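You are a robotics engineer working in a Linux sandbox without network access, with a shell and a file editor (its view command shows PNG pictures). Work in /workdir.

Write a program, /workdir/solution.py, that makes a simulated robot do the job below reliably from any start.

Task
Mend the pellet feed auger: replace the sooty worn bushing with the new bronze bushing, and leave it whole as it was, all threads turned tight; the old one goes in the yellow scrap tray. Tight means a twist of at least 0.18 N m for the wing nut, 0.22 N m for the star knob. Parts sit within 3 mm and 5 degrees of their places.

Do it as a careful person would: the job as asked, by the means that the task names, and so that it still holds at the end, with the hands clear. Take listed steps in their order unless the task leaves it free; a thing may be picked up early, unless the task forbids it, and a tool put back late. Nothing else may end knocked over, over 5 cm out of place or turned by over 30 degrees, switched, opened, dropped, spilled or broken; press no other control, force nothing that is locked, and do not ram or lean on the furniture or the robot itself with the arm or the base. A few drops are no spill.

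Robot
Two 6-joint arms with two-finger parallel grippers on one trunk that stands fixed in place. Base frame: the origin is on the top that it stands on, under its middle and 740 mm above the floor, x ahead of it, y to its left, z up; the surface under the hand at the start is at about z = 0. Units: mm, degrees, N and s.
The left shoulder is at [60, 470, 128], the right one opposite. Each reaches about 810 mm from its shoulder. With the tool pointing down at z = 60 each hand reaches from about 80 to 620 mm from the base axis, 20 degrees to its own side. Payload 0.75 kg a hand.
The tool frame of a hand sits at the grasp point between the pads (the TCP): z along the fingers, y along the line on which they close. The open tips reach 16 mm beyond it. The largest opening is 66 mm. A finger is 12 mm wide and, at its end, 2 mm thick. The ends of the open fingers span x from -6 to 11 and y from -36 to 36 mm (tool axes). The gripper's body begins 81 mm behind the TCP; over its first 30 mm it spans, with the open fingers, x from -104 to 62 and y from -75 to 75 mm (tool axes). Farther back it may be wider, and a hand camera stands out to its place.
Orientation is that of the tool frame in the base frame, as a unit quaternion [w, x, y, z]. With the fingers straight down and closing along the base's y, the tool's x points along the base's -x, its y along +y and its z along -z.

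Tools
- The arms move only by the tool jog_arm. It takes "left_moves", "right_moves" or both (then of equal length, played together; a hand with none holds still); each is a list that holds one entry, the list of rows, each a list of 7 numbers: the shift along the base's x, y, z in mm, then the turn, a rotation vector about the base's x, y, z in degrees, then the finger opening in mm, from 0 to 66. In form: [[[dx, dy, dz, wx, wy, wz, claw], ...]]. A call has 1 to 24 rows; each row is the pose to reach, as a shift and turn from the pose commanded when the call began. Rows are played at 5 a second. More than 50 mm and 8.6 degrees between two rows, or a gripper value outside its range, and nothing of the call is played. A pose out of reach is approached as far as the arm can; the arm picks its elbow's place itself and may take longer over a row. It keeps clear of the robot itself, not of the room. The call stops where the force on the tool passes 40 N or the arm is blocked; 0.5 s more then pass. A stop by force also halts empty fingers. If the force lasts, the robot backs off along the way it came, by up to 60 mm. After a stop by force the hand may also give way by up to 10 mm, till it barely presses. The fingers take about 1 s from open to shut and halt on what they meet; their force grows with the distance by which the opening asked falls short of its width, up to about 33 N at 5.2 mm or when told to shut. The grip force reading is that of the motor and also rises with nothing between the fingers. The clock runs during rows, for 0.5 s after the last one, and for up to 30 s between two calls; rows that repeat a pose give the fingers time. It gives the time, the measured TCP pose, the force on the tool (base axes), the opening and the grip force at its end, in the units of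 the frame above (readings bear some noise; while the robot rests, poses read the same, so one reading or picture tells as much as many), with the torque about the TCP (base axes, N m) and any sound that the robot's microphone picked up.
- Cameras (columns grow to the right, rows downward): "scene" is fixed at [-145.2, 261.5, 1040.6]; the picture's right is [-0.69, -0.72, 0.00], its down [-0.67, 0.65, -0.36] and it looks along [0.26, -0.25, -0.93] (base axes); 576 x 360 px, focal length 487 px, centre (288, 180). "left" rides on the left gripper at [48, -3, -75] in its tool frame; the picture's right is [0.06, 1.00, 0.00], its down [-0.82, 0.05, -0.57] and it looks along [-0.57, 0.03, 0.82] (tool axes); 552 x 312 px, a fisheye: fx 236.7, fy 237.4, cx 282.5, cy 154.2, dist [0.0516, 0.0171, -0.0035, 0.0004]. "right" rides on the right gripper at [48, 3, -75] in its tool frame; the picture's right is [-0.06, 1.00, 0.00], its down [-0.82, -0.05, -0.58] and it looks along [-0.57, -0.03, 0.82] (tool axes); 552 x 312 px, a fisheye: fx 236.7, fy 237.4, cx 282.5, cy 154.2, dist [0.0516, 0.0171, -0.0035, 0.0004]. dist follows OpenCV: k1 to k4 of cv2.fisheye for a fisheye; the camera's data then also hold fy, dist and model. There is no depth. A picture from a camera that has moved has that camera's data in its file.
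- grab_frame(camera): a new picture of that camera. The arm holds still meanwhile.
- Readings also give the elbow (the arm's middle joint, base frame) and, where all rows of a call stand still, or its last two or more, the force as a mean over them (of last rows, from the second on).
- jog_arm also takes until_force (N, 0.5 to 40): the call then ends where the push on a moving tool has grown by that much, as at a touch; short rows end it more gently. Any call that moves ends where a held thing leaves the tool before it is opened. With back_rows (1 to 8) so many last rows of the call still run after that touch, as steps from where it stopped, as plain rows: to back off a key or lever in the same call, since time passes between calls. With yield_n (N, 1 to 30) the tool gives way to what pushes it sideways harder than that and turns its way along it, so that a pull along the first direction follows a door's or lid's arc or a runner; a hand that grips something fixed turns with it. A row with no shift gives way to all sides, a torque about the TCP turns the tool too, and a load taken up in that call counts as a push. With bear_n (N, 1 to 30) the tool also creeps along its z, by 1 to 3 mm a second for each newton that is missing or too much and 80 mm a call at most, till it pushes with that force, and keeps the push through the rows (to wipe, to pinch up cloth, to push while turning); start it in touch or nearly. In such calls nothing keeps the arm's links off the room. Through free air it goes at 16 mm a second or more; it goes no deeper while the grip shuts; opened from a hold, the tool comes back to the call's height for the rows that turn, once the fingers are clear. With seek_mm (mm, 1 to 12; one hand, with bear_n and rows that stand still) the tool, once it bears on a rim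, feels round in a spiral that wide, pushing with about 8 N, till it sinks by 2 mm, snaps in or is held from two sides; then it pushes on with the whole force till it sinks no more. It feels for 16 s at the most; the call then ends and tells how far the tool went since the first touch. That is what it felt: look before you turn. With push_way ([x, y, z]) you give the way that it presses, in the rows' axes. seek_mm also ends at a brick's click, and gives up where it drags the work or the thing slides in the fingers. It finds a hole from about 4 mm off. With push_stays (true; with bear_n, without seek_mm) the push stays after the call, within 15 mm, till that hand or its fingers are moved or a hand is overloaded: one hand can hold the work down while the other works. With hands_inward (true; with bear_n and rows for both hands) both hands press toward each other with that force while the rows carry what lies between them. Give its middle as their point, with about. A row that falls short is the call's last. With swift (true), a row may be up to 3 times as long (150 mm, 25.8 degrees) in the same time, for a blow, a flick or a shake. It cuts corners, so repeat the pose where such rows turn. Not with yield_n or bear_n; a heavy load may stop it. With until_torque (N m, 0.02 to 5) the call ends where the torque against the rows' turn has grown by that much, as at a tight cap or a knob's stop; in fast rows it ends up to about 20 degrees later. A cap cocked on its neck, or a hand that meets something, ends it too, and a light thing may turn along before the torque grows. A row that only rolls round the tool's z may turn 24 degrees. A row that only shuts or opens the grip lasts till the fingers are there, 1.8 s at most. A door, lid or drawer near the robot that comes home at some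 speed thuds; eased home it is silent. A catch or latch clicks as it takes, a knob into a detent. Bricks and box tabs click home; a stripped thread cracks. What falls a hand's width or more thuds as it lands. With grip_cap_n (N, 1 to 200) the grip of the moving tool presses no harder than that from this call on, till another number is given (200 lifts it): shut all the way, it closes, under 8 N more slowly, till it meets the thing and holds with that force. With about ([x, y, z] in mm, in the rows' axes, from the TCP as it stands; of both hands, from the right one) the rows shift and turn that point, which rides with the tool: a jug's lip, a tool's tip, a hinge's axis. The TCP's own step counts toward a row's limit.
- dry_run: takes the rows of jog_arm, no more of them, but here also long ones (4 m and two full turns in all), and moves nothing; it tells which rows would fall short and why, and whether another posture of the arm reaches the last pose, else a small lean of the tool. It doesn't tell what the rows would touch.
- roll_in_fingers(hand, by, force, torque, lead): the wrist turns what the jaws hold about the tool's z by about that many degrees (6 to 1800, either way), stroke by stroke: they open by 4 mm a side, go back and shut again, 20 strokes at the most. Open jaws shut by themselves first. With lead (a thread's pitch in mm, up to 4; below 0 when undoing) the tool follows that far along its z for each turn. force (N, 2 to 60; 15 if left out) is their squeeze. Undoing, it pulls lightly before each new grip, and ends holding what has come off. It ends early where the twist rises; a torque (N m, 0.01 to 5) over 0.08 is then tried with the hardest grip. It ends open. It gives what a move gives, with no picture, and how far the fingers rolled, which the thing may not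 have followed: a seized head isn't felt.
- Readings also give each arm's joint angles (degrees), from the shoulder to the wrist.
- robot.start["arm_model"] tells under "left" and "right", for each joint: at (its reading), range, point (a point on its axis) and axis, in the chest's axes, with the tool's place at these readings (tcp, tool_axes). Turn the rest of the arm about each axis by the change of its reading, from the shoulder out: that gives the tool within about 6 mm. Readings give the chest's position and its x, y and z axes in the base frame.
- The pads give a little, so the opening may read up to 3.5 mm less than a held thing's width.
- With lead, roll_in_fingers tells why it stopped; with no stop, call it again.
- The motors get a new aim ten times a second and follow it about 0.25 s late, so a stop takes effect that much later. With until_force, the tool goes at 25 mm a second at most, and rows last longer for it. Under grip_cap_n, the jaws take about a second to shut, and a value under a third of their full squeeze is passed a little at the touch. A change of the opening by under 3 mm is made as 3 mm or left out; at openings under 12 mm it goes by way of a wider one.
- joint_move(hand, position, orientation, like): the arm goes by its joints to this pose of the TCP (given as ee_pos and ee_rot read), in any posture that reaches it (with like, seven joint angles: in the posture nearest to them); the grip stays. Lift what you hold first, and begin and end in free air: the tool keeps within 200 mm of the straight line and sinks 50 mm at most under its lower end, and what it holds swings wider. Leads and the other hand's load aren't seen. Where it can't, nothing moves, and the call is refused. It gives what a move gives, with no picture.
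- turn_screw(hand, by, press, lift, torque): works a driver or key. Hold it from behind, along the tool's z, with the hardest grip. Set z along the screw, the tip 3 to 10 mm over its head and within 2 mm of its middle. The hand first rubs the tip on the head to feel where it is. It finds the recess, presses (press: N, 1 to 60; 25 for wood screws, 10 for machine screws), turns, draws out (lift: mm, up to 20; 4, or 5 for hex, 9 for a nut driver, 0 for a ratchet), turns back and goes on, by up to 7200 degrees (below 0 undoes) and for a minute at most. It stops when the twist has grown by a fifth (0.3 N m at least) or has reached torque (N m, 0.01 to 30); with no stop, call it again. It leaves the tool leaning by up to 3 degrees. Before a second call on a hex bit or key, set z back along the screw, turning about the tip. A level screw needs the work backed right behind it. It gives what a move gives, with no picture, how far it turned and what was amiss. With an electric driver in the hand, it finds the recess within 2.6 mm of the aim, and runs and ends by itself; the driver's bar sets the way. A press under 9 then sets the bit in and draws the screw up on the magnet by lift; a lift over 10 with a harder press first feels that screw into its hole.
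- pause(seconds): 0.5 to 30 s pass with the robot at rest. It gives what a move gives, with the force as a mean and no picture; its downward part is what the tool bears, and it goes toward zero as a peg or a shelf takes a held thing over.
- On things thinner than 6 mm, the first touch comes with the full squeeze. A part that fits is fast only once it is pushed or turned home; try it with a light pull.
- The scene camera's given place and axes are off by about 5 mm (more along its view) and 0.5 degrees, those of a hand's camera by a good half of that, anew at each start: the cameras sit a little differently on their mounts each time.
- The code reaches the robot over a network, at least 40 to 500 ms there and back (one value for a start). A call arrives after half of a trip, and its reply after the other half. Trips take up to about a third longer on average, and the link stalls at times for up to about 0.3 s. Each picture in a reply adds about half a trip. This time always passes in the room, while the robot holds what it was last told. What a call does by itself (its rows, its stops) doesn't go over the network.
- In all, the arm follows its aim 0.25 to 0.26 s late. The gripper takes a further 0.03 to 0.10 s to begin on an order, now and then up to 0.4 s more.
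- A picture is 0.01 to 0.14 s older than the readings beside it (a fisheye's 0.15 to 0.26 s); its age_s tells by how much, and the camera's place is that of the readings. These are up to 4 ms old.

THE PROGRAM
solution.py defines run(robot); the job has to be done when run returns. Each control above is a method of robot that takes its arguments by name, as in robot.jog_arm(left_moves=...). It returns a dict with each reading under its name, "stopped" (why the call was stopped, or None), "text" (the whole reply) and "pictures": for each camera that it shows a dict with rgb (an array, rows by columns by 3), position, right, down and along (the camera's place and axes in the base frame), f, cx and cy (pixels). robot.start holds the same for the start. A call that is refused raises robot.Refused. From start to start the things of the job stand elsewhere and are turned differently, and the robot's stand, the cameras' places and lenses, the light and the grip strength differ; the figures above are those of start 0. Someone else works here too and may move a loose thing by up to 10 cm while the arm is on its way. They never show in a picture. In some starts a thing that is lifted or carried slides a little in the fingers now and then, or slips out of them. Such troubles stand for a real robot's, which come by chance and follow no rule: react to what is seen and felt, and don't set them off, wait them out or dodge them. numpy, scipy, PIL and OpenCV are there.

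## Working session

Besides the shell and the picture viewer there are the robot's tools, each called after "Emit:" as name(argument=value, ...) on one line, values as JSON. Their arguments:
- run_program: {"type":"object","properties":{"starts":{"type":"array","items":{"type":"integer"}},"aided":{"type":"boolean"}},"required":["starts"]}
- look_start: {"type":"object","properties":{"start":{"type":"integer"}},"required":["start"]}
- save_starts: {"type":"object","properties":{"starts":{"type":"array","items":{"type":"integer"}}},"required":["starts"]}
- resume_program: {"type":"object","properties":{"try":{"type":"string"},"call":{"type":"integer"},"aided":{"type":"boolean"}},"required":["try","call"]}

Start 0 reads:
clock: 0.0
left_ee_pos: [298.8, 189.2, 351.6]
left_ee_rot: [-0.004, 0.001, 1.0, 0.006]
left_force: [-0.8, -0.9, 0.0]
left_torque: [0.02, -0.02, -0.03]
left_opening: 66.0
left_grip_force: 0.0
left_joint angles: [49.6, 8.6, 0.0, 54.5, 0.0, 117.7, 49.5]
left_elbow: [127.1, 390.9, 415.9]
right_ee_pos: [276.4, -83.8, 327.7]
right_ee_rot: [-0.005, -0.002, 1.0, -0.007]
right_force: [1.9, 2.1, 1.3]
right_torque: [0.0, -0.02, -0.05]
right_opening: 66.0
right_grip_force: 0.1
right_joint angles: [60.7, 28.2, 0.0, 28.9, 0.1, 123.9, 60.5]
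right_elbow: [154.9, -301.2, 364.1]
chest position: [0.1, 0.3, 127.9]
chest axes: [[1.0, 0.0, 0.0], [0.0, 1.0, 0.0], [0.0, 0.0, 1.0]]
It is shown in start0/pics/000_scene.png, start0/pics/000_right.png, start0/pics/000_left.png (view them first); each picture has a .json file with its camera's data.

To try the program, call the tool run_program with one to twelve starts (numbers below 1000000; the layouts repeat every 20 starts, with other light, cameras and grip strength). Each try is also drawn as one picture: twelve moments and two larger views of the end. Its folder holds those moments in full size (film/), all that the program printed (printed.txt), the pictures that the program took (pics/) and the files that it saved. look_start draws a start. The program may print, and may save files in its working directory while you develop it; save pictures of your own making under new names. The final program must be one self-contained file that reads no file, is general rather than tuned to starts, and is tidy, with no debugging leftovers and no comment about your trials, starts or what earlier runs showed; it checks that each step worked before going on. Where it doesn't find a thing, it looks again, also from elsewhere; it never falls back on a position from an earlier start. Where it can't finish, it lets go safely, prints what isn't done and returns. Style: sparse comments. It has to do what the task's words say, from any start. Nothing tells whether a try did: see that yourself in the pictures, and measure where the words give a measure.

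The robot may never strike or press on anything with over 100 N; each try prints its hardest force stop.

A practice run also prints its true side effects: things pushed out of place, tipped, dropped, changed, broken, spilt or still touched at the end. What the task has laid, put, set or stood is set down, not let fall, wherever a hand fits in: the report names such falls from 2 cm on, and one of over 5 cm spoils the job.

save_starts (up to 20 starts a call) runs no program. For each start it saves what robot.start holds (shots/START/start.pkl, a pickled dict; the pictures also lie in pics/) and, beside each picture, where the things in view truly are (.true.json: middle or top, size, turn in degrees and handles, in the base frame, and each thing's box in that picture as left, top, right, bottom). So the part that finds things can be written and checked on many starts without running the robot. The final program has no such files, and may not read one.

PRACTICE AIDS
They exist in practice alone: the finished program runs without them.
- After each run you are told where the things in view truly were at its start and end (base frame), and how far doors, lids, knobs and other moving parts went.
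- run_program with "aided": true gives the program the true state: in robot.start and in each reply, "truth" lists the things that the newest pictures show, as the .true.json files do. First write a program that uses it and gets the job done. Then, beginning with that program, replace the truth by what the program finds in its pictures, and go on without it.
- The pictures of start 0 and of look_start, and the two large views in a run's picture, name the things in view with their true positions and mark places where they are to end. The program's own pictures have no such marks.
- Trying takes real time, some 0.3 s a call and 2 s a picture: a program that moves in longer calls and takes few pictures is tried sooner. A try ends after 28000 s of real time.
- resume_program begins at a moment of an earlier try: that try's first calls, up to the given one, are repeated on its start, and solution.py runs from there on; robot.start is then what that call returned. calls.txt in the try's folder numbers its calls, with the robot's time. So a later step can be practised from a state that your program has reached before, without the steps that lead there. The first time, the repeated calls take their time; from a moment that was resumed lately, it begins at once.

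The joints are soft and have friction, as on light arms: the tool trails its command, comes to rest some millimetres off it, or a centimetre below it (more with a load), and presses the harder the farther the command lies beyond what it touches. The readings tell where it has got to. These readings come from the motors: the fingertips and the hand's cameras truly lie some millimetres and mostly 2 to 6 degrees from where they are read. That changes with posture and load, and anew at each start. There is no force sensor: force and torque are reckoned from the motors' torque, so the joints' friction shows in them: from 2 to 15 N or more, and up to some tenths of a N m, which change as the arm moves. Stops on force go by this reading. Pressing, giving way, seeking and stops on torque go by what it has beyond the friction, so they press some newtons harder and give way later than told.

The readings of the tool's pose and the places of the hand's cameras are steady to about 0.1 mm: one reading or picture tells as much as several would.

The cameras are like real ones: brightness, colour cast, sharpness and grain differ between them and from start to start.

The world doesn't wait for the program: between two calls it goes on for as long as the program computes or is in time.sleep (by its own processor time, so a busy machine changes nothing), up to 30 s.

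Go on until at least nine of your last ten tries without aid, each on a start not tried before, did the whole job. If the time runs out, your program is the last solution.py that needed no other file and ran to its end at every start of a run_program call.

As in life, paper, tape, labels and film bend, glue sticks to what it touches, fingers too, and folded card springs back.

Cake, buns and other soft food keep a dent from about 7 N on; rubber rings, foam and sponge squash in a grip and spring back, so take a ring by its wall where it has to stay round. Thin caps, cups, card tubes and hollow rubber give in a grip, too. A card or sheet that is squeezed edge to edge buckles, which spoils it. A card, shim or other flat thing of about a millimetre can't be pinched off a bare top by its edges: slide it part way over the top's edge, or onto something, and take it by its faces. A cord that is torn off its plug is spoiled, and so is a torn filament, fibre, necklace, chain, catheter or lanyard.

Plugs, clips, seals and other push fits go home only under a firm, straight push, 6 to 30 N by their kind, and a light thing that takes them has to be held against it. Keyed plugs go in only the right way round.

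```bash
cd /workdir; ls -laR . | head -50; cat start0/pics/*.json; nproc; free -g; python3 -V
```

```text
.:
total 16
drwxr-xr-x  4 agent agent 4096 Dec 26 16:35 .
drwxr-xr-x 22 root  root  4096 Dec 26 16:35 ..
drwxr-xr-x  2 agent agent 4096 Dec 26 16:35 pics
drwxr-xr-x  3 agent agent 4096 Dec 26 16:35 start0

./pics:
total 8
drwxr-xr-x 2 agent agent 4096 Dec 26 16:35 .
drwxr-xr-x 4 agent agent 4096 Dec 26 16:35 ..

./start0:
total 12
drwxr-xr-x 3 agent agent 4096 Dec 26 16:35 .
drwxr-xr-x 4 agent agent 4096 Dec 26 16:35 ..
drwxr-xr-x 2 agent agent 4096 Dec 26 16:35 pics

./start0/pics:
total 824
drwxr-xr-x 2 agent agent   4096 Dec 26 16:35 .
drwxr-xr-x 3 agent agent   4096 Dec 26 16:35 ..
-rw-r--r-- 1 agent agent    270 Jan  1  1970 000_left.json
-rw-r--r-- 1 agent agent 252650 Jan  1  1970 000_left.png
-rw-r--r-- 1 agent agent    272 Jan  1  1970 000_right.json
-rw-r--r-- 1 agent agent 225006 Jan  1  1970 000_right.png
-rw-r--r-- 1 agent agent    196 Jan  1  1970 000_scene.json
-rw-r--r-- 1 agent agent 343073 Jan  1  1970 000_scene.png
{"position": [251.3, 185.4, 427.2], "right": [-0.0573, 0.9983, 0.011], "down": [0.8215, 0.0409, 0.5686], "along": [0.5673, 0.0416, -0.8224], "f": 236.7, "cx": 282.5, "cy": 154.2, "fy": 237.4, "dist": [0.0516, 0.0171, -0.0035, 0.0004], "model": "fisheye", "age_s": 0.204}{"position": [229.0, -80.7, 403.2], "right": [0.0561, 0.9983, -0.0152], "down": [0.8213, -0.0374, 0.5693], "along": [0.5678, -0.0445, -0.822], "f": 236.7, "cx": 282.5, "cy": 154.2, "fy": 237.4, "dist": [0.0516, 0.0171, -0.0035, 0.0004], "model": "fisheye", "age_s": 0.217}{"position": [-145.2, 261.5, 1040.6], "right": [-0.6929, -0.721, 0.0], "down": [-0.6738, 0.6475, -0.356], "along": [0.2567, -0.2466, -0.9345], "f": 487.3, "cx": 288.0, "cy": 180.0, "age_s": 0.042}2
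               total        used        free      shared  buff/cache   available
Mem:               3           0           3           0           0           3
Swap:              0           0           0
Python 3.13.15
```

View /workdir/start0/pics/000_scene.png

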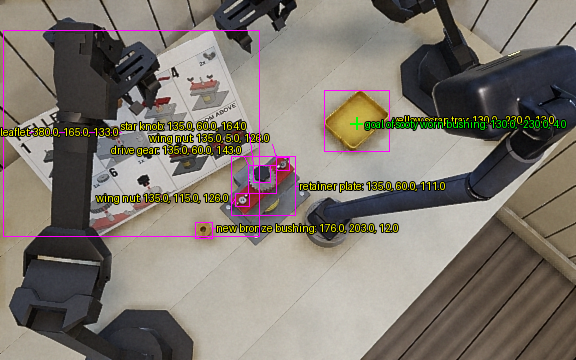

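View /workdir/start0/pics/000_right.png

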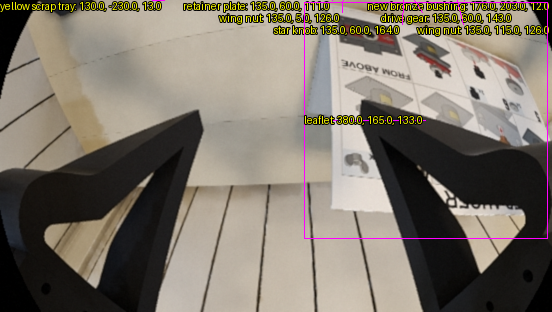

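View /workdir/start0/pics/000_left.png

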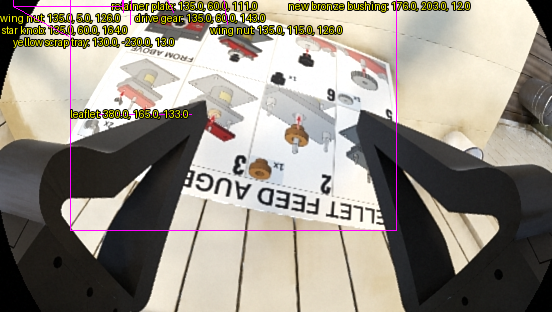

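Emit:
save_starts(starts=[0,1,2,3,4,5,6,7,8,9,10,11,12,13,14,15,16,17,18,19])

```text
shots/0: start.pkl, pics/000_scene.true.json, pics/000_right.true.json, pics/000_left.true.json
shots/1: start.pkl, pics/000_scene.true.json, pics/000_right.true.json, pics/000_left.true.json
shots/2: start.pkl, pics/000_scene.true.json, pics/000_right.true.json, pics/000_left.true.json
shots/3: start.pkl, pics/000_scene.true.json, pics/000_right.true.json, pics/000_left.true.json
shots/4: start.pkl, pics/000_scene.true.json, pics/000_right.true.json, pics/000_left.true.json
shots/5: start.pkl, pics/000_scene.true.json, pics/000_right.true.json, pics/000_left.true.json
shots/6: start.pkl, pics/000_scene.true.json, pics/000_right.true.json, pics/000_left.true.json
shots/7: start.pkl, pics/000_scene.true.json, pics/000_right.true.json, pics/000_left.true.json
shots/8: start.pkl, pics/000_scene.true.json, pics/000_right.true.json, pics/000_left.true.json
shots/9: start.pkl, pics/000_scene.true.json, pics/000_right.true.json, pics/000_left.true.json
shots/10: start.pkl, pics/000_scene.true.json, pics/000_right.true.json, pics/000_left.true.json
shots/11: start.pkl, pics/000_scene.true.json, pics/000_right.true.json, pics/000_left.true.json
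shots/12: start.pkl, pics/000_scene.true.json, pics/000_right.true.json, pics/000_left.true.json
shots/13: start.pkl, pics/000_scene.true.json, pics/000_right.true.json, pics/000_left.true.json
shots/14: start.pkl, pics/000_scene.true.json, pics/000_right.true.json, pics/000_left.true.json
shots/15: start.pkl, pics/000_scene.true.json, pics/000_right.true.json, pics/000_left.true.json
shots/16: start.pkl, pics/000_scene.true.json, pics/000_right.true.json, pics/000_left.true.json
shots/17: start.pkl, pics/000_scene.true.json, pics/000_right.true.json, pics/000_left.true.json
shots/18: start.pkl, pics/000_scene.true.json, pics/000_right.true.json, pics/000_left.true.json
shots/19: start.pkl, pics/000_scene.true.json, pics/000_right.true.json, pics/000_left.true.json
```

Emit:
look_start(start=1)

```text
clock: 0.0
left_ee_pos: [300.5, 469.8, 325.2]
left_ee_rot: [-0.005, 0.0, 1.0, 0.001]
left_force: [-0.8, 0.0, 0.7]
left_torque: [-0.01, 0.02, 0.03]
left_opening: 65.9
left_grip_force: 0.0
left_joint angles: [0.1, -19.1, 0.0, 90.9, -0.1, 108.9, 0.0]
left_elbow: [18.0, 470.1, 431.1]
right_ee_pos: [313.7, -276.8, 329.0]
right_ee_rot: [-0.005, -0.001, 1.0, -0.005]
right_force: [0.1, 0.7, -1.0]
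right_torque: [0.05, -0.02, -0.03]
right_opening: 65.9
right_grip_force: 0.0
right_joint angles: [37.3, -4.1, 0.0, 75.1, -0.1, 109.8, 37.1]
right_elbow: [90.0, -447.0, 431.9]
chest position: [0.0, 0.1, 127.9]
chest axes: [[1.0, 0.0, 0.0], [0.0, 1.0, 0.0], [0.0, 0.0, 1.0]]
pictures: runs/002_start1/pics/000_scene.png, runs/002_start1/pics/000_right.png, runs/002_start1/pics/000_left.png
```

```bash
cd /workdir; ls shots/0 shots/0/pics; cat shots/0/pics/000_scene.true.json; echo; python3 -c "
import pickle
s=pickle.load(open('shots/0/start.pkl','rb'))
for k,v in s.items():
    if k=='pictures':
        for c,p in v.items(): print(c,{a:(b if a!='rgb' else b.shape) for a,b in p.items()})
    else: print(k,v)
"
```

```text
shots/0:
pics
start.pkl

shots/0/pics:
000_left.json
000_left.png
000_left.true.json
000_right.json
000_right.png
000_right.true.json
000_scene.json
000_scene.png
000_scene.true.json
{"time_s": 0.0, "things": [{"name": "new bronze bushing", "centre": [176.0, 203.0, 12.0], "size": [34.0, 34.0, 24.0], "yaw": 128.0, "tilt": 0, "foot_top_z": [0.0, 24.0], "box": [195, 222, 212, 238]}, {"name": "retainer plate", "centre": [135.0, 60.0, 111.0], "size": [140.0, 40.0, 10.0], "yaw": -90.0, "tilt": 0, "foot_top_z": [106.0, 116.0], "box": [231, 156, 295, 215]}, {"name": "drive gear", "centre": [135.0, 60.0, 143.0], "size": [54.0, 54.0, 14.0], "yaw": -90.0, "tilt": 0, "foot_top_z": [136.0, 150.0], "box": [248, 165, 276, 193]}, {"name": "wing nut", "centre": [135.0, 115.0, 126.0], "size": [34.0, 14.0, 19.0], "yaw": -90.0, "tilt": 0, "foot_top_z": [116.0, 135.0], "box": [235, 193, 249, 206]}, {"name": "wing nut", "centre": [135.0, 5.0, 126.0], "size": [34.0, 14.0, 19.0], "yaw": -90.0, "tilt": 0, "foot_top_z": [116.0, 135.0], "box": [276, 157, 289, 170]}, {"name": "star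 knob", "centre": [135.0, 60.0, 164.0], "size": [34.0, 31.0, 29.0], "yaw": -90.0, "tilt": 0, "foot_top_z": [150.0, 179.0], "box": [253, 165, 270, 182]}, {"name": "yellow scrap tray inside", "top": [130.0, -230.0, 4.0], "size": [120.0, 90.0], "yaw": -90.0}, {"name": "leaflet", "centre": [380.0, 165.0, 133.0], "size": [420.0, 193.0, 265.0], "yaw": -102.0, "tilt": 0, "foot_top_z": [0.0, 265.0], "box": [3, 30, 259, 236]}, {"name": "yellow scrap tray", "centre": [130.0, -230.0, 13.0], "size": [130.0, 100.0, 25.0], "yaw": -90.0, "tilt": 0, "foot_top_z": [0.0, 25.0], "box": [324, 90, 389, 151]}]}
stopped None
text clock: 0.0
left_ee_pos: [298.8, 189.2, 351.6]
left_ee_rot: [-0.004, 0.001, 1.0, 0.006]
left_force: [-0.8, -0.9, 0.0]
left_torque: [0.02, -0.02, -0.03]
left_opening: 66.0
left_grip_force: 0.0
left_joint angles: [49.6, 8.6, 0.0, 54.5, 0.0, 117.7, 49.5]
left_elbow: [127.1, 390.9, 415.9]
right_ee_pos: [276.4, -83.8, 327.7]
right_ee_rot: [-0.005, -0.002, 1.0, -0.007]
right_force: [1.9, 2.1, 1.3]
right_torque: [0.0, -0.02, -0.05]
right_opening: 66.0
right_grip_force: 0.1
right_joint angles: [60.7, 28.2, 0.0, 28.9, 0.1, 123.9, 60.5]
right_elbow: [154.9, -301.2, 364.1]
chest position: [0.1, 0.3, 127.9]
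chest axes: [[1.0, 0.0, 0.0], [0.0, 1.0, 0.0], [0.0, 0.0, 1.0]]
clock 0.0
left_ee_pos [298.8, 189.2, 351.6]
left_ee_rot [-0.004, 0.001, 1.0, 0.006]
left_force [-0.8, -0.9, 0.0]
left_torque [0.02, -0.02, -0.03]
left_opening 66.0
left_grip_force 0.0
left_joint angles [49.6, 8.6, 0.0, 54.5, 0.0, 117.7, 49.5]
left_elbow [127.1, 390.9, 415.9]
right_ee_pos [276.4, -83.8, 327.7]
right_ee_rot [-0.005, -0.002, 1.0, -0.007]
right_force [1.9, 2.1, 1.3]
right_torque [0.0, -0.02, -0.05]
right_opening 66.0
right_grip_force 0.1
right_joint angles [60.7, 28.2, 0.0, 28.9, 0.1, 123.9, 60.5]
right_elbow [154.9, -301.2, 364.1]
chest position [0.1, 0.3, 127.9]
chest axes [[1.0, 0.0, 0.0], [0.0, 1.0, 0.0], [0.0, 0.0, 1.0]]
scene {'position': array([-145.2,  261.5, 1040.6]), 'right': array([-0.6929, -0.721 ,  0.    ]), 'down': array([-0.6738,  0.6475, -0.356 ]), 'along': array([ 0.2567, -0.2466, -0.9345]), 'f': 487.3, 'cx': 288.0, 'cy': 180.0, 'age_s': 0.042, 'rgb': (360, 576, 3)}
right {'position': array([229. , -80.7, 403.2]), 'right': array([ 0.0561,  0.9983, -0.0152]), 'down': array([ 0.8213, -0.0374,  0.5693]), 'along': array([ 0.5678, -0.0445, -0.822 ]), 'f': 236.7, 'cx': 282.5, 'cy': 154.2, 'fy': 237.4, 'dist': array([ 0.0516,  0.0171, -0.0035,  0.0004]), 'model': 'fisheye', 'age_s': 0.217, 'rgb': (312, 552, 3)}
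left {'position': array([251.3, 185.4, 427.2]), 'right': array([-0.0573,  0.9983,  0.011 ]), 'down': array([0.8215, 0.0409, 0.5686]), 'along': array([ 0.5673,  0.0416, -0.8224]), 'f': 236.7, 'cx': 282.5, 'cy': 154.2, 'fy': 237.4, 'dist': array([ 0.0516,  0.0171, -0.0035,  0.0004]), 'model': 'fisheye', 'age_s': 0.204, 'rgb': (312, 552, 3)}
arm_model {'left': {'at': [49.65, 8.62, 0.0, 54.53, -0.02, 117.7, 49.46], 'range': [[-175.0, 175.0], [-104.0, 70.0], [0.0, 0.0], [2.0, 178.0], [-175.0, 175.0], [-105.0, 126.0], [-175.0, 175.0]], 'point': [[60.0, 470.0, -48.0], [60.0, 470.0, 0.0], [60.0, 470.0, 0.0], [127.3, 390.9, 287.7], [242.8, 254.9, 378.0], [300.6, 186.9, 423.2], [299.6, 188.1, 318.5]], 'axis': [[0.0, 0.0, -1.0], [0.7621, 0.6475, 0.0], [0.0, 0.0, 0.0], [0.7621, 0.6475, 0.0], [-0.5777, 0.6799, -0.4516], [0.7619, 0.6476, 0.0003], [0.0094, -0.0116, 0.9999]], 'slides': [False, False, False, False, False, False, False], 'tcp': [298.8, 189.2, 223.5], 'tool_axes': [[-1.0, 0.0022, 0.0087], [0.0023, 0.9999, 0.0116], [-0.0086, 0.0116, -0.9999]]}, 'right': {'at': [60.73, 28.16, 0.0, 28.91, 0.06, 123.88, 60.5], 'range': [[-175.0, 175.0], [-104.0, 70.0], [0.0, 0.0], [2.0, 178.0], [-175.0, 175.0], [-105.0, 126.0], [-175.0, 175.0]], 'point': [[60.0, -470.0, -48.0], [60.0, -470.0, 0.0], [60.0, -470.0, 0.0], [154.9, -300.7, 236.4], [237.0, -154.3, 345.1], [278.0, -81.0, 399.5], [277.1, -82.5, 294.8]], 'axis': [[0.0, 0.0, 1.0], [-0.8723, 0.4889, 0.0], [0.0, 0.0, 0.0], [-0.8723, 0.4889, 0.0], [0.4104, 0.7322, 0.5436], [-0.8726, 0.4885, 0.0008], [-0.0088, -0.0141, -0.9999]], 'slides': [False, False, False, False, False, False, False], 'tcp': [276.3, -83.9, 199.8], 'tool_axes': [[-1.0, -0.0038, 0.0081], [-0.0039, 0.9999, -0.0141], [-0.008, -0.0141, -0.9999]]}}
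```

View /workdir/runs/002_start1/pics/000_scene.png

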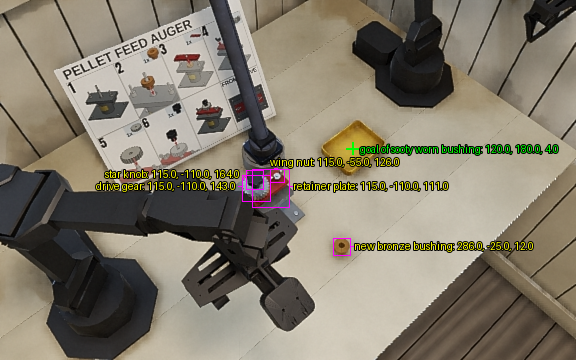

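```bash
cd /workdir; cat > /tmp/a.py <<'E'
import pickle, json, numpy as np, cv2
ims=[]
for i in range(20):
    s=pickle.load(open(f'shots/{i}/start.pkl','rb'))
    t=json.load(open(f'shots/{i}/pics/000_scene.true.json'))
    p=s['pictures']['scene'] if 'pictures' in s else None
    print(i,'cam',p['position'],p['along'],p['f'],'L',s['left_ee_pos'],'R',s['right_ee_pos'],s['chest position'], s['arm_model']['left']['point'][1])
    for th in t['things']:
        print('    ',th['name'],th.get('centre',th.get('top')),th['size'],th['yaw'],th.get('tilt'))
    im=p['rgb'].copy(); cv2.putText(im,str(i),(5,25),0,1,(255,0,0),2); ims.append(im)
for k in range(0,20,6):
    g=ims[k:k+6]
    while len(g)<6: g.append(np.zeros_like(ims[0]))
    cv2.imwrite(f'/tmp/m{k//6}.png',np.vstack([np.hstack(g[0:3]),np.hstack(g[3:6])])[:,:,::-1])
E
python3 /tmp/a.py
```

```text
0 cam [-145.2  261.5 1040.6] [ 0.2567 -0.2466 -0.9345] 487.3 L [298.8, 189.2, 351.6] R [276.4, -83.8, 327.7] [0.1, 0.3, 127.9] [60.0, 470.0, 0.0]
     new bronze bushing [176.0, 203.0, 12.0] [34.0, 34.0, 24.0] 128.0 0
     retainer plate [135.0, 60.0, 111.0] [140.0, 40.0, 10.0] -90.0 0
     drive gear [135.0, 60.0, 143.0] [54.0, 54.0, 14.0] -90.0 0
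     wing nut [135.0, 115.0, 126.0] [34.0, 14.0, 19.0] -90.0 0
     wing nut [135.0, 5.0, 126.0] [34.0, 14.0, 19.0] -90.0 0
     star knob [135.0, 60.0, 164.0] [34.0, 31.0, 29.0] -90.0 0
     yellow scrap tray inside [130.0, -230.0, 4.0] [120.0, 90.0] -90.0 None
     leaflet [380.0, 165.0, 133.0] [420.0, 193.0, 265.0] -102.0 0
     yellow scrap tray [130.0, -230.0, 13.0] [130.0, 100.0, 25.0] -90.0 0
1 cam [ 541.9 -397.5  989.9] [-0.395   0.3456 -0.8512] 494.5 L [300.5, 469.8, 325.2] R [313.7, -276.8, 329.0] [0.0, 0.1, 127.9] [60.0, 470.0, 0.0]
     new bronze bushing [286.0, -25.0, 12.0] [34.0, 34.0, 24.0] 1.0 0
     retainer plate [115.0, -110.0, 111.0] [140.0, 40.0, 10.0] 90.0 0
     drive gear [115.0, -110.0, 143.0] [54.0, 54.0, 14.0] 90.0 0
     wing nut [115.0, -165.0, 126.0] [34.0, 14.0, 19.0] 90.0 0
     wing nut [115.0, -55.0, 126.0] [34.0, 14.0, 19.0] 90.0 0
     star knob [115.0, -110.0, 164.0] [34.0, 31.0, 29.0] 90.0 0
     sooty worn bushing [115.0, -110.0, 94.0] [34.0, 34.0, 24.0] 90.0 0
     yellow scrap tray inside [120.0, 180.0, 4.0] [120.0, 90.0] 90.0 None
2 cam [-374.8  651.2  502.3] [ 0.7056 -0.6552 -0.27  ] 494.5 L [301.6, 183.5, 328.3] R [273.4, -93.1, 327.9] [0.0, -0.1, 128.0] [60.0, 470.0, 0.0]
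     new bronze bushing [193.0, -47.0, 12.0] [34.0, 34.0, 24.0] 150.0 0
     retainer plate [285.0, 110.0, 111.0] [140.0, 40.0, 10.0] -90.0 0
     drive gear [285.0, 110.0, 143.0] [54.0, 54.0, 14.0] -90.0 0
     wing nut [285.0, 165.0, 126.0] [34.0, 14.0, 19.0] -90.0 0
     wing nut [285.0, 55.0, 126.0] [34.0, 14.0, 19.0] -90.0 0
     star knob [285.0, 110.0, 164.0] [34.0, 31.0, 29.0] -90.0 0
     sooty worn bushing [285.0, 110.0, 94.0] [34.0, 34.0, 24.0] -90.0 0
     yellow scrap tray inside [280.0, -180.0, 4.0] [120.0, 90.0] -90.0 None
     yellow scrap tray [280.0, -180.0, 13.0] [130.0, 100.0, 25.0] -90.0 0
     leaflet [576.0, 183.0, 133.0] [420.0, 193.0, 265.0] -91.0 0
3 cam [-333.1  338.9  719.8] [ 0.6742 -0.3952 -0.6239] 494.5 L [260.4, 125.1, 328.6] R [276.9, -82.3, 327.8] [0.1, 0.0, 128.1] [60.0, 470.0, 0.0]
     new bronze bushing [182.0, 14.0, 12.0] [34.0, 34.0, 24.0] 159.0 0
     retainer plate [285.0, 110.0, 111.0] [140.0, 40.0, 10.0] -90.0 0
     drive gear [285.0, 110.0, 143.0] [54.0, 54.0, 14.0] -90.0 0
     wing nut [285.0, 165.0, 126.0] [34.0, 14.0, 19.0] -90.0 0
     wing nut [285.0, 55.0, 126.0] [34.0, 14.0, 19.0] -90.0 0
     star knob [285.0, 110.0, 164.0] [34.0, 31.0, 29.0] -90.0 0
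     sooty worn bushing [285.0, 110.0, 94.0] [34.0, 34.0, 24.0] -90.0 0
     yellow scrap tray inside [280.0, -180.0, 4.0] [120.0, 90.0] -90.0 None
     yellow scrap tray [280.0, -180.0, 13.0] [130.0, 100.0, 25.0] -90.0 0
     leaflet [567.0, 61.0, 133.0] [420.0, 193.0, 265.0] -80.0 0
4 cam [-441.1 1493.   680.3] [ 0.3958 -0.8672 -0.3022] 494.5 L [278.1, 218.6, 328.9] R [300.5, -469.6, 324.8] [-0.1, 0.1, 128.1] [60.0, 470.0, 0.0]
     new bronze bushing [139.0, 188.0, 12.0] [34.0, 34.0, 24.0] 147.0 0
     retainer plate [285.0, 110.0, 111.0] [140.0, 40.0, 10.0] -90.0 0
     drive gear [285.0, 110.0, 143.0] [54.0, 54.0, 14.0] -90.0 0
     wing nut [285.0, 165.0, 126.0] [34.0, 14.0, 19.0] -90.0 0
     wing nut [285.0, 55.0, 126.0] [34.0, 14.0, 19.0] -90.0 0
     star knob [285.0, 110.0, 164.0] [34.0, 31.0, 29.0] -90.0 0
     yellow scrap tray inside [280.0, -180.0, 4.0] [120.0, 90.0] -90.0 None
     leaflet [468.0, 236.0, 133.0] [420.0, 193.0, 265.0] -83.0 0
     yellow scrap tray [280.0, -180.0, 13.0] [130.0, 100.0, 25.0] -90.0 0
5 cam [-482.6  385.9  773.9] [ 0.7308 -0.364  -0.5775] 494.5 L [282.7, 213.1, 329.3] R [300.5, -470.0, 325.2] [0.1, -0.0, 128.0] [60.0, 470.0, 0.0]
     new bronze bushing [117.0, 107.0, 12.0] [34.0, 34.0, 24.0] 124.0 0
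     retainer plate [285.0, 110.0, 111.0] [140.0, 40.0, 10.0] -90.0 0
     drive gear [285.0, 110.0, 143.0] [54.0, 54.0, 14.0] -90.0 0
     wing nut [285.0, 165.0, 126.0] [34.0, 14.0, 19.0] -90.0 0
     wing nut [285.0, 55.0, 126.0] [34.0, 14.0, 19.0] -90.0 0
     star knob [285.0, 110.0, 164.0] [34.0, 31.0, 29.0] -90.0 0
     sooty worn bushing [285.0, 110.0, 94.0] [34.0, 34.0, 24.0] -90.0 0
     yellow scrap tray inside [231.0, -97.0, 4.0] [120.0, 90.0] 95.0 None
     leaflet [549.0, 212.0, 133.0] [420.0, 193.0, 265.0] -79.0 0
     yellow scrap tray [231.0, -97.0, 13.0] [130.0, 100.0, 25.0] 95.0 0
6 cam [ -67.    59.3 1106.4] [ 0.3329 -0.1612 -0.9291] 494.5 L [299.2, 188.9, 328.4] R [300.7, -469.7, 325.1] [0.1, 0.1, 127.9] [60.0, 470.0, 0.0]
     new bronze bushing [158.0, 25.0, 12.0] [34.0, 34.0, 24.0] -103.0 0
     retainer plate [285.0, 110.0, 111.0] [140.0, 40.0, 10.0] -90.0 0
     drive gear [285.0, 110.0, 143.0] [54.0, 54.0, 14.0] -90.0 0
     wing nut [285.0, 165.0, 126.0] [34.0, 14.0, 19.0] -90.0 0
     wing nut [285.0, 55.0, 126.0] [34.0, 14.0, 19.0] -90.0 0
     star knob [285.0, 110.0, 164.0] [34.0, 31.0, 29.0] -90.0 0
     yellow scrap tray inside [280.0, -180.0, 4.0] [120.0, 90.0] -90.0 None
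     leaflet [483.0, 138.0, 133.0] [420.0, 193.0, 265.0] -81.0 0
     yellow scrap tray [280.0, -180.0, 13.0] [130.0, 100.0, 25.0] -90.0 0
7 cam [-236.8 -337.6  846.3] [ 0.5083  0.4692 -0.7221] 451.5 L [308.5, 173.6, 328.2] R [273.5, -92.0, 328.2] [-0.0, -0.1, 127.9] [60.0, 470.0, 0.0]
     new bronze bushing [323.0, -29.0, 12.0] [34.0, 34.0, 24.0] -108.0 0
     retainer plate [285.0, 110.0, 111.0] [140.0, 40.0, 10.0] -90.0 0
     drive gear [285.0, 110.0, 143.0] [54.0, 54.0, 14.0] -90.0 0
     wing nut [285.0, 165.0, 126.0] [34.0, 14.0, 19.0] -90.0 0
     wing nut [285.0, 55.0, 126.0] [34.0, 14.0, 19.0] -90.0 0
     star knob [285.0, 110.0, 164.0] [34.0, 31.0, 29.0] -90.0 0
     yellow scrap tray inside [174.0, -91.0, 4.0] [120.0, 90.0] -33.0 None
     leaflet [500.0, 131.0, 133.0] [420.0, 193.0, 265.0] -94.0 0
     yellow scrap tray [174.0, -91.0, 13.0] [130.0, 100.0, 25.0] -33.0 0
8 cam [-686.3  982.8 1269.9] [ 0.5476 -0.5819 -0.6013] 494.5 L [284.1, 211.0, 328.9] R [300.5, -470.1, 325.1] [0.2, 0.0, 128.0] [60.0, 470.0, 0.0]
     new bronze bushing [297.0, 65.0, 12.0] [34.0, 34.0, 24.0] 111.0 0
     retainer plate [185.0, 110.0, 111.0] [140.0, 40.0, 10.0] -90.0 0
     drive gear [185.0, 110.0, 143.0] [54.0, 54.0, 14.0] -90.0 0
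     wing nut [185.0, 165.0, 126.0] [34.0, 14.0, 19.0] -90.0 0
     wing nut [185.0, 55.0, 126.0] [34.0, 14.0, 19.0] -90.0 0
     star knob [185.0, 110.0, 164.0] [34.0, 31.0, 29.0] -90.0 0
     yellow scrap tray inside [180.0, -180.0, 4.0] [120.0, 90.0] -90.0 None
     leaflet [490.0, 181.0, 133.0] [420.0, 193.0, 265.0] -92.0 0
     yellow scrap tray [180.0, -180.0, 13.0] [130.0, 100.0, 25.0] -90.0 0
9 cam [-201.9  500.5  833.4] [ 0.4698 -0.4799 -0.7409] 353.4 L [315.4, 275.4, 328.1] R [300.7, -469.8, 324.7] [-0.1, 0.1, 127.9] [60.0, 470.0, 0.0]
     new bronze bushing [119.0, 221.0, 12.0] [34.0, 34.0, 24.0] 69.0 0
     retainer plate [185.0, 110.0, 111.0] [140.0, 40.0, 10.0] -90.0 0
     drive gear [185.0, 110.0, 143.0] [54.0, 54.0, 14.0] -90.0 0
     wing nut [185.0, 165.0, 126.0] [34.0, 14.0, 19.0] -90.0 0
     wing nut [185.0, 55.0, 126.0] [34.0, 14.0, 19.0] -90.0 0
     star knob [185.0, 110.0, 164.0] [34.0, 31.0, 29.0] -90.0 0
     yellow scrap tray inside [180.0, -180.0, 4.0] [120.0, 90.0] -90.0 None
     leaflet [483.0, 54.0, 133.0] [420.0, 193.0, 265.0] -104.0 0
     yellow scrap tray [180.0, -180.0, 13.0] [130.0, 100.0, 25.0] -90.0 0
10 cam [ -10.5 -151.2 1086.3] [ 0.1914  0.0034 -0.9815] 385.1 L [257.1, 132.6, 328.3] R [273.4, -94.0, 328.3] [0.1, -0.1, 127.9] [60.0, 470.0, 0.0]
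     new bronze bushing [301.0, 160.0, 12.0] [34.0, 34.0, 24.0] 121.0 0
     retainer plate [285.0, 10.0, 111.0] [140.0, 40.0, 10.0] -90.0 0
     drive gear [285.0, 10.0, 143.0] [54.0, 54.0, 14.0] -90.0 0
     wing nut [285.0, 65.0, 126.0] [34.0, 14.0, 19.0] -90.0 0
     wing nut [285.0, -45.0, 126.0] [34.0, 14.0, 19.0] -90.0 0
     star knob [285.0, 10.0, 164.0] [34.0, 31.0, 29.0] -90.0 0
     yellow scrap tray inside [144.0, -152.0, 4.0] [120.0, 90.0] -176.0 None
     yellow scrap tray [144.0, -152.0, 13.0] [130.0, 100.0, 25.0] -176.0 0
     leaflet [570.0, -118.0, 133.0] [420.0, 193.0, 265.0] -71.0 0
11 cam [-467.3 -423.9  890.8] [ 0.5961  0.4694 -0.6514] 494.5 L [291.6, 201.2, 329.2] R [300.7, -470.0, 325.1] [0.1, 0.1, 127.9] [60.0, 470.0, 0.0]
     new bronze bushing [157.0, -35.0, 12.0] [34.0, 34.0, 24.0] -12.0 0
     retainer plate [185.0, 110.0, 111.0] [140.0, 40.0, 10.0] -90.0 0
     drive gear [185.0, 110.0, 143.0] [54.0, 54.0, 14.0] -90.0 0
     wing nut [185.0, 165.0, 126.0] [34.0, 14.0, 19.0] -90.0 0
     wing nut [185.0, 55.0, 126.0] [34.0, 14.0, 19.0] -90.0 0
     star knob [185.0, 110.0, 164.0] [34.0, 31.0, 29.0] -90.0 0
     yellow scrap tray inside [180.0, -180.0, 4.0] [120.0, 90.0] -90.0 None
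     leaflet [448.0, 233.0, 133.0] [420.0, 193.0, 265.0] -106.0 0
     yellow scrap tray [180.0, -180.0, 13.0] [130.0, 100.0, 25.0] -90.0 0
12 cam [-519.5 1237.  1105. ] [ 0.3959 -0.7462 -0.5352] 494.5 L [290.2, 202.4, 328.6] R [300.8, -470.2, 325.3] [0.0, -0.0, 128.0] [60.0, 470.0, 0.0]
     new bronze bushing [141.0, 191.0, 12.0] [34.0, 34.0, 24.0] 27.0 0
     retainer plate [135.0, 60.0, 111.0] [140.0, 40.0, 10.0] -90.0 0
     drive gear [135.0, 60.0, 143.0] [54.0, 54.0, 14.0] -90.0 0
     wing nut [135.0, 115.0, 126.0] [34.0, 14.0, 19.0] -90.0 0
     wing nut [135.0, 5.0, 126.0] [34.0, 14.0, 19.0] -90.0 0
     star knob [135.0, 60.0, 164.0] [34.0, 31.0, 29.0] -90.0 0
     yellow scrap tray inside [130.0, -230.0, 4.0] [120.0, 90.0] -90.0 None
     leaflet [361.0, 177.0, 133.0] [420.0, 193.0, 265.0] -96.0 0
     yellow scrap tray [130.0, -230.0, 13.0] [130.0, 100.0, 25.0] -90.0 0
13 cam [ -93.7  -78.  1061.7] [ 0.3651 -0.015  -0.9309] 494.5 L [312.5, 278.5, 329.2] R [301.0, -469.8, 324.9] [-0.1, 0.0, 128.0] [60.0, 470.0, 0.0]
     new bronze bushing [364.0, 222.0, 12.0] [34.0, 34.0, 24.0] 61.0 0
     retainer plate [285.0, 110.0, 111.0] [140.0, 40.0, 10.0] -90.0 0
     drive gear [285.0, 110.0, 143.0] [54.0, 54.0, 14.0] -90.0 0
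     wing nut [285.0, 165.0, 126.0] [34.0, 14.0, 19.0] -90.0 0
     wing nut [285.0, 55.0, 126.0] [34.0, 14.0, 19.0] -90.0 0
     star knob [285.0, 110.0, 164.0] [34.0, 31.0, 29.0] -90.0 0
     yellow scrap tray inside [280.0, -180.0, 4.0] [120.0, 90.0] -90.0 None
     leaflet [562.0, 78.0, 133.0] [420.0, 193.0, 265.0] -96.0 0
     yellow scrap tray [280.0, -180.0, 13.0] [130.0, 100.0, 25.0] -90.0 0
14 cam [-136.7   77.2 1078.2] [ 0.3301 -0.111  -0.9374] 382.5 L [299.4, 187.7, 328.8] R [300.5, -469.8, 325.0] [-0.1, -0.1, 128.3] [60.0, 470.0, 0.0]
     new bronze bushing [129.0, 98.0, 12.0] [34.0, 34.0, 24.0] -89.0 0
     retainer plate [235.0, 60.0, 111.0] [140.0, 40.0, 10.0] -90.0 0
     drive gear [235.0, 60.0, 143.0] [54.0, 54.0, 14.0] -90.0 0
     wing nut [235.0, 115.0, 126.0] [34.0, 14.0, 19.0] -90.0 0
     wing nut [235.0, 5.0, 126.0] [34.0, 14.0, 19.0] -90.0 0
     star knob [235.0, 60.0, 164.0] [34.0, 31.0, 29.0] -90.0 0
     yellow scrap tray inside [166.0, -105.0, 4.0] [120.0, 90.0] -121.0 None
     leaflet [434.0, 33.0, 133.0] [420.0, 193.0, 265.0] -106.0 0
15 cam [ -72.8  -74.4 1073. ] [ 0.2385 -0.0292 -0.9707] 494.5 L [306.3, 176.7, 328.1] R [301.0, -470.1, 325.2] [-0.2, 0.1, 127.8] [60.0, 470.0, 0.0]
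     new bronze bushing [233.0, -50.0, 12.0] [34.0, 34.0, 24.0] -30.0 0
     retainer plate [185.0, 110.0, 111.0] [140.0, 40.0, 10.0] -90.0 0
     drive gear [185.0, 110.0, 143.0] [54.0, 54.0, 14.0] -90.0 0
     wing nut [185.0, 165.0, 126.0] [34.0, 14.0, 19.0] -90.0 0
     wing nut [185.0, 55.0, 126.0] [34.0, 14.0, 19.0] -90.0 0
     star knob [185.0, 110.0, 164.0] [34.0, 31.0, 29.0] -90.0 0
     yellow scrap tray inside [180.0, -180.0, 4.0] [120.0, 90.0] -90.0 None
     leaflet [471.0, -8.0, 133.0] [420.0, 193.0, 265.0] -101.0 0
     yellow scrap tray [180.0, -180.0, 13.0] [130.0, 100.0, 25.0] -90.0 0
16 cam [-245.9  330.8  921.8] [ 0.481  -0.3851 -0.7876] 494.5 L [254.5, 137.3, 328.7] R [275.7, -86.0, 328.1] [-0.0, 0.1, 128.0] [60.0, 470.0, 0.0]
     new bronze bushing [108.0, -15.0, 12.0] [34.0, 34.0, 24.0] 96.0 0
     retainer plate [285.0, 110.0, 111.0] [140.0, 40.0, 10.0] -90.0 0
     drive gear [285.0, 110.0, 143.0] [54.0, 54.0, 14.0] -90.0 0
     wing nut [285.0, 165.0, 126.0] [34.0, 14.0, 19.0] -90.0 0
     wing nut [285.0, 55.0, 126.0] [34.0, 14.0, 19.0] -90.0 0
     star knob [285.0, 110.0, 164.0] [34.0, 31.0, 29.0] -90.0 0
     yellow scrap tray inside [280.0, -180.0, 4.0] [120.0, 90.0] -90.0 None
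     leaflet [474.0, 128.0, 133.0] [420.0, 193.0, 265.0] -82.0 0
     yellow scrap tray [280.0, -180.0, 13.0] [130.0, 100.0, 25.0] -90.0 0
17 cam [ -98.1   20.6 1032.2] [ 0.2726  0.0036 -0.9621] 494.5 L [299.1, 189.2, 328.6] R [275.8, -85.6, 327.8] [-0.0, 0.0, 128.0] [60.0, 470.0, 0.0]
     new bronze bushing [281.0, -32.0, 12.0] [34.0, 34.0, 24.0] -115.0 0
     retainer plate [185.0, 110.0, 111.0] [140.0, 40.0, 10.0] -90.0 0
     drive gear [185.0, 110.0, 143.0] [54.0, 54.0, 14.0] -90.0 0
     wing nut [185.0, 165.0, 126.0] [34.0, 14.0, 19.0] -90.0 0
     wing nut [185.0, 55.0, 126.0] [34.0, 14.0, 19.0] -90.0 0
     star knob [185.0, 110.0, 164.0] [34.0, 31.0, 29.0] -90.0 0
     yellow scrap tray inside [180.0, -180.0, 4.0] [120.0, 90.0] -90.0 None
     leaflet [429.0, 119.0, 133.0] [420.0, 193.0, 265.0] -90.0 0
     yellow scrap tray [180.0, -180.0, 13.0] [130.0, 100.0, 25.0] -90.0 0
18 cam [-198.4 -427.8  852.8] [ 0.4373  0.5637 -0.7007] 479.3 L [309.0, 171.3, 328.7] R [275.5, -86.7, 328.1] [-0.1, -0.1, 127.8] [60.0, 470.0, 0.0]
     new bronze bushing [186.0, 8.0, 12.0] [34.0, 34.0, 24.0] 169.0 0
     retainer plate [285.0, 110.0, 111.0] [140.0, 40.0, 10.0] -90.0 0
     drive gear [285.0, 110.0, 143.0] [54.0, 54.0, 14.0] -90.0 0
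     wing nut [285.0, 165.0, 126.0] [34.0, 14.0, 19.0] -90.0 0
     wing nut [285.0, 55.0, 126.0] [34.0, 14.0, 19.0] -90.0 0
     star knob [285.0, 110.0, 164.0] [34.0, 31.0, 29.0] -90.0 0
     yellow scrap tray inside [280.0, -180.0, 4.0] [120.0, 90.0] -90.0 None
     yellow scrap tray [280.0, -180.0, 13.0] [130.0, 100.0, 25.0] -90.0 0
     leaflet [510.0, 47.0, 133.0] [420.0, 193.0, 265.0] -106.0 0
19 cam [-169.5  -42.5 1058.2] [ 0.3602 -0.0553 -0.9312] 494.5 L [294.1, 196.2, 329.1] R [300.9, -469.8, 325.5] [0.1, -0.0, 128.1] [60.0, 470.0, 0.0]
     new bronze bushing [297.0, 37.0, 12.0] [34.0, 34.0, 24.0] -171.0 0
     retainer plate [185.0, 110.0, 111.0] [140.0, 40.0, 10.0] -90.0 0
     drive gear [185.0, 110.0, 143.0] [54.0, 54.0, 14.0] -90.0 0
     wing nut [185.0, 165.0, 126.0] [34.0, 14.0, 19.0] -90.0 0
     wing nut [185.0, 55.0, 126.0] [34.0, 14.0, 19.0] -90.0 0
     star knob [185.0, 110.0, 164.0] [34.0, 31.0, 29.0] -90.0 0
     yellow scrap tray inside [180.0, -180.0, 4.0] [120.0, 90.0] -90.0 None
     leaflet [469.0, 21.0, 133.0] [420.0, 193.0, 265.0] -101.0 0
     yellow scrap tray [180.0, -180.0, 13.0] [130.0, 100.0, 25.0] -90.0 0
```

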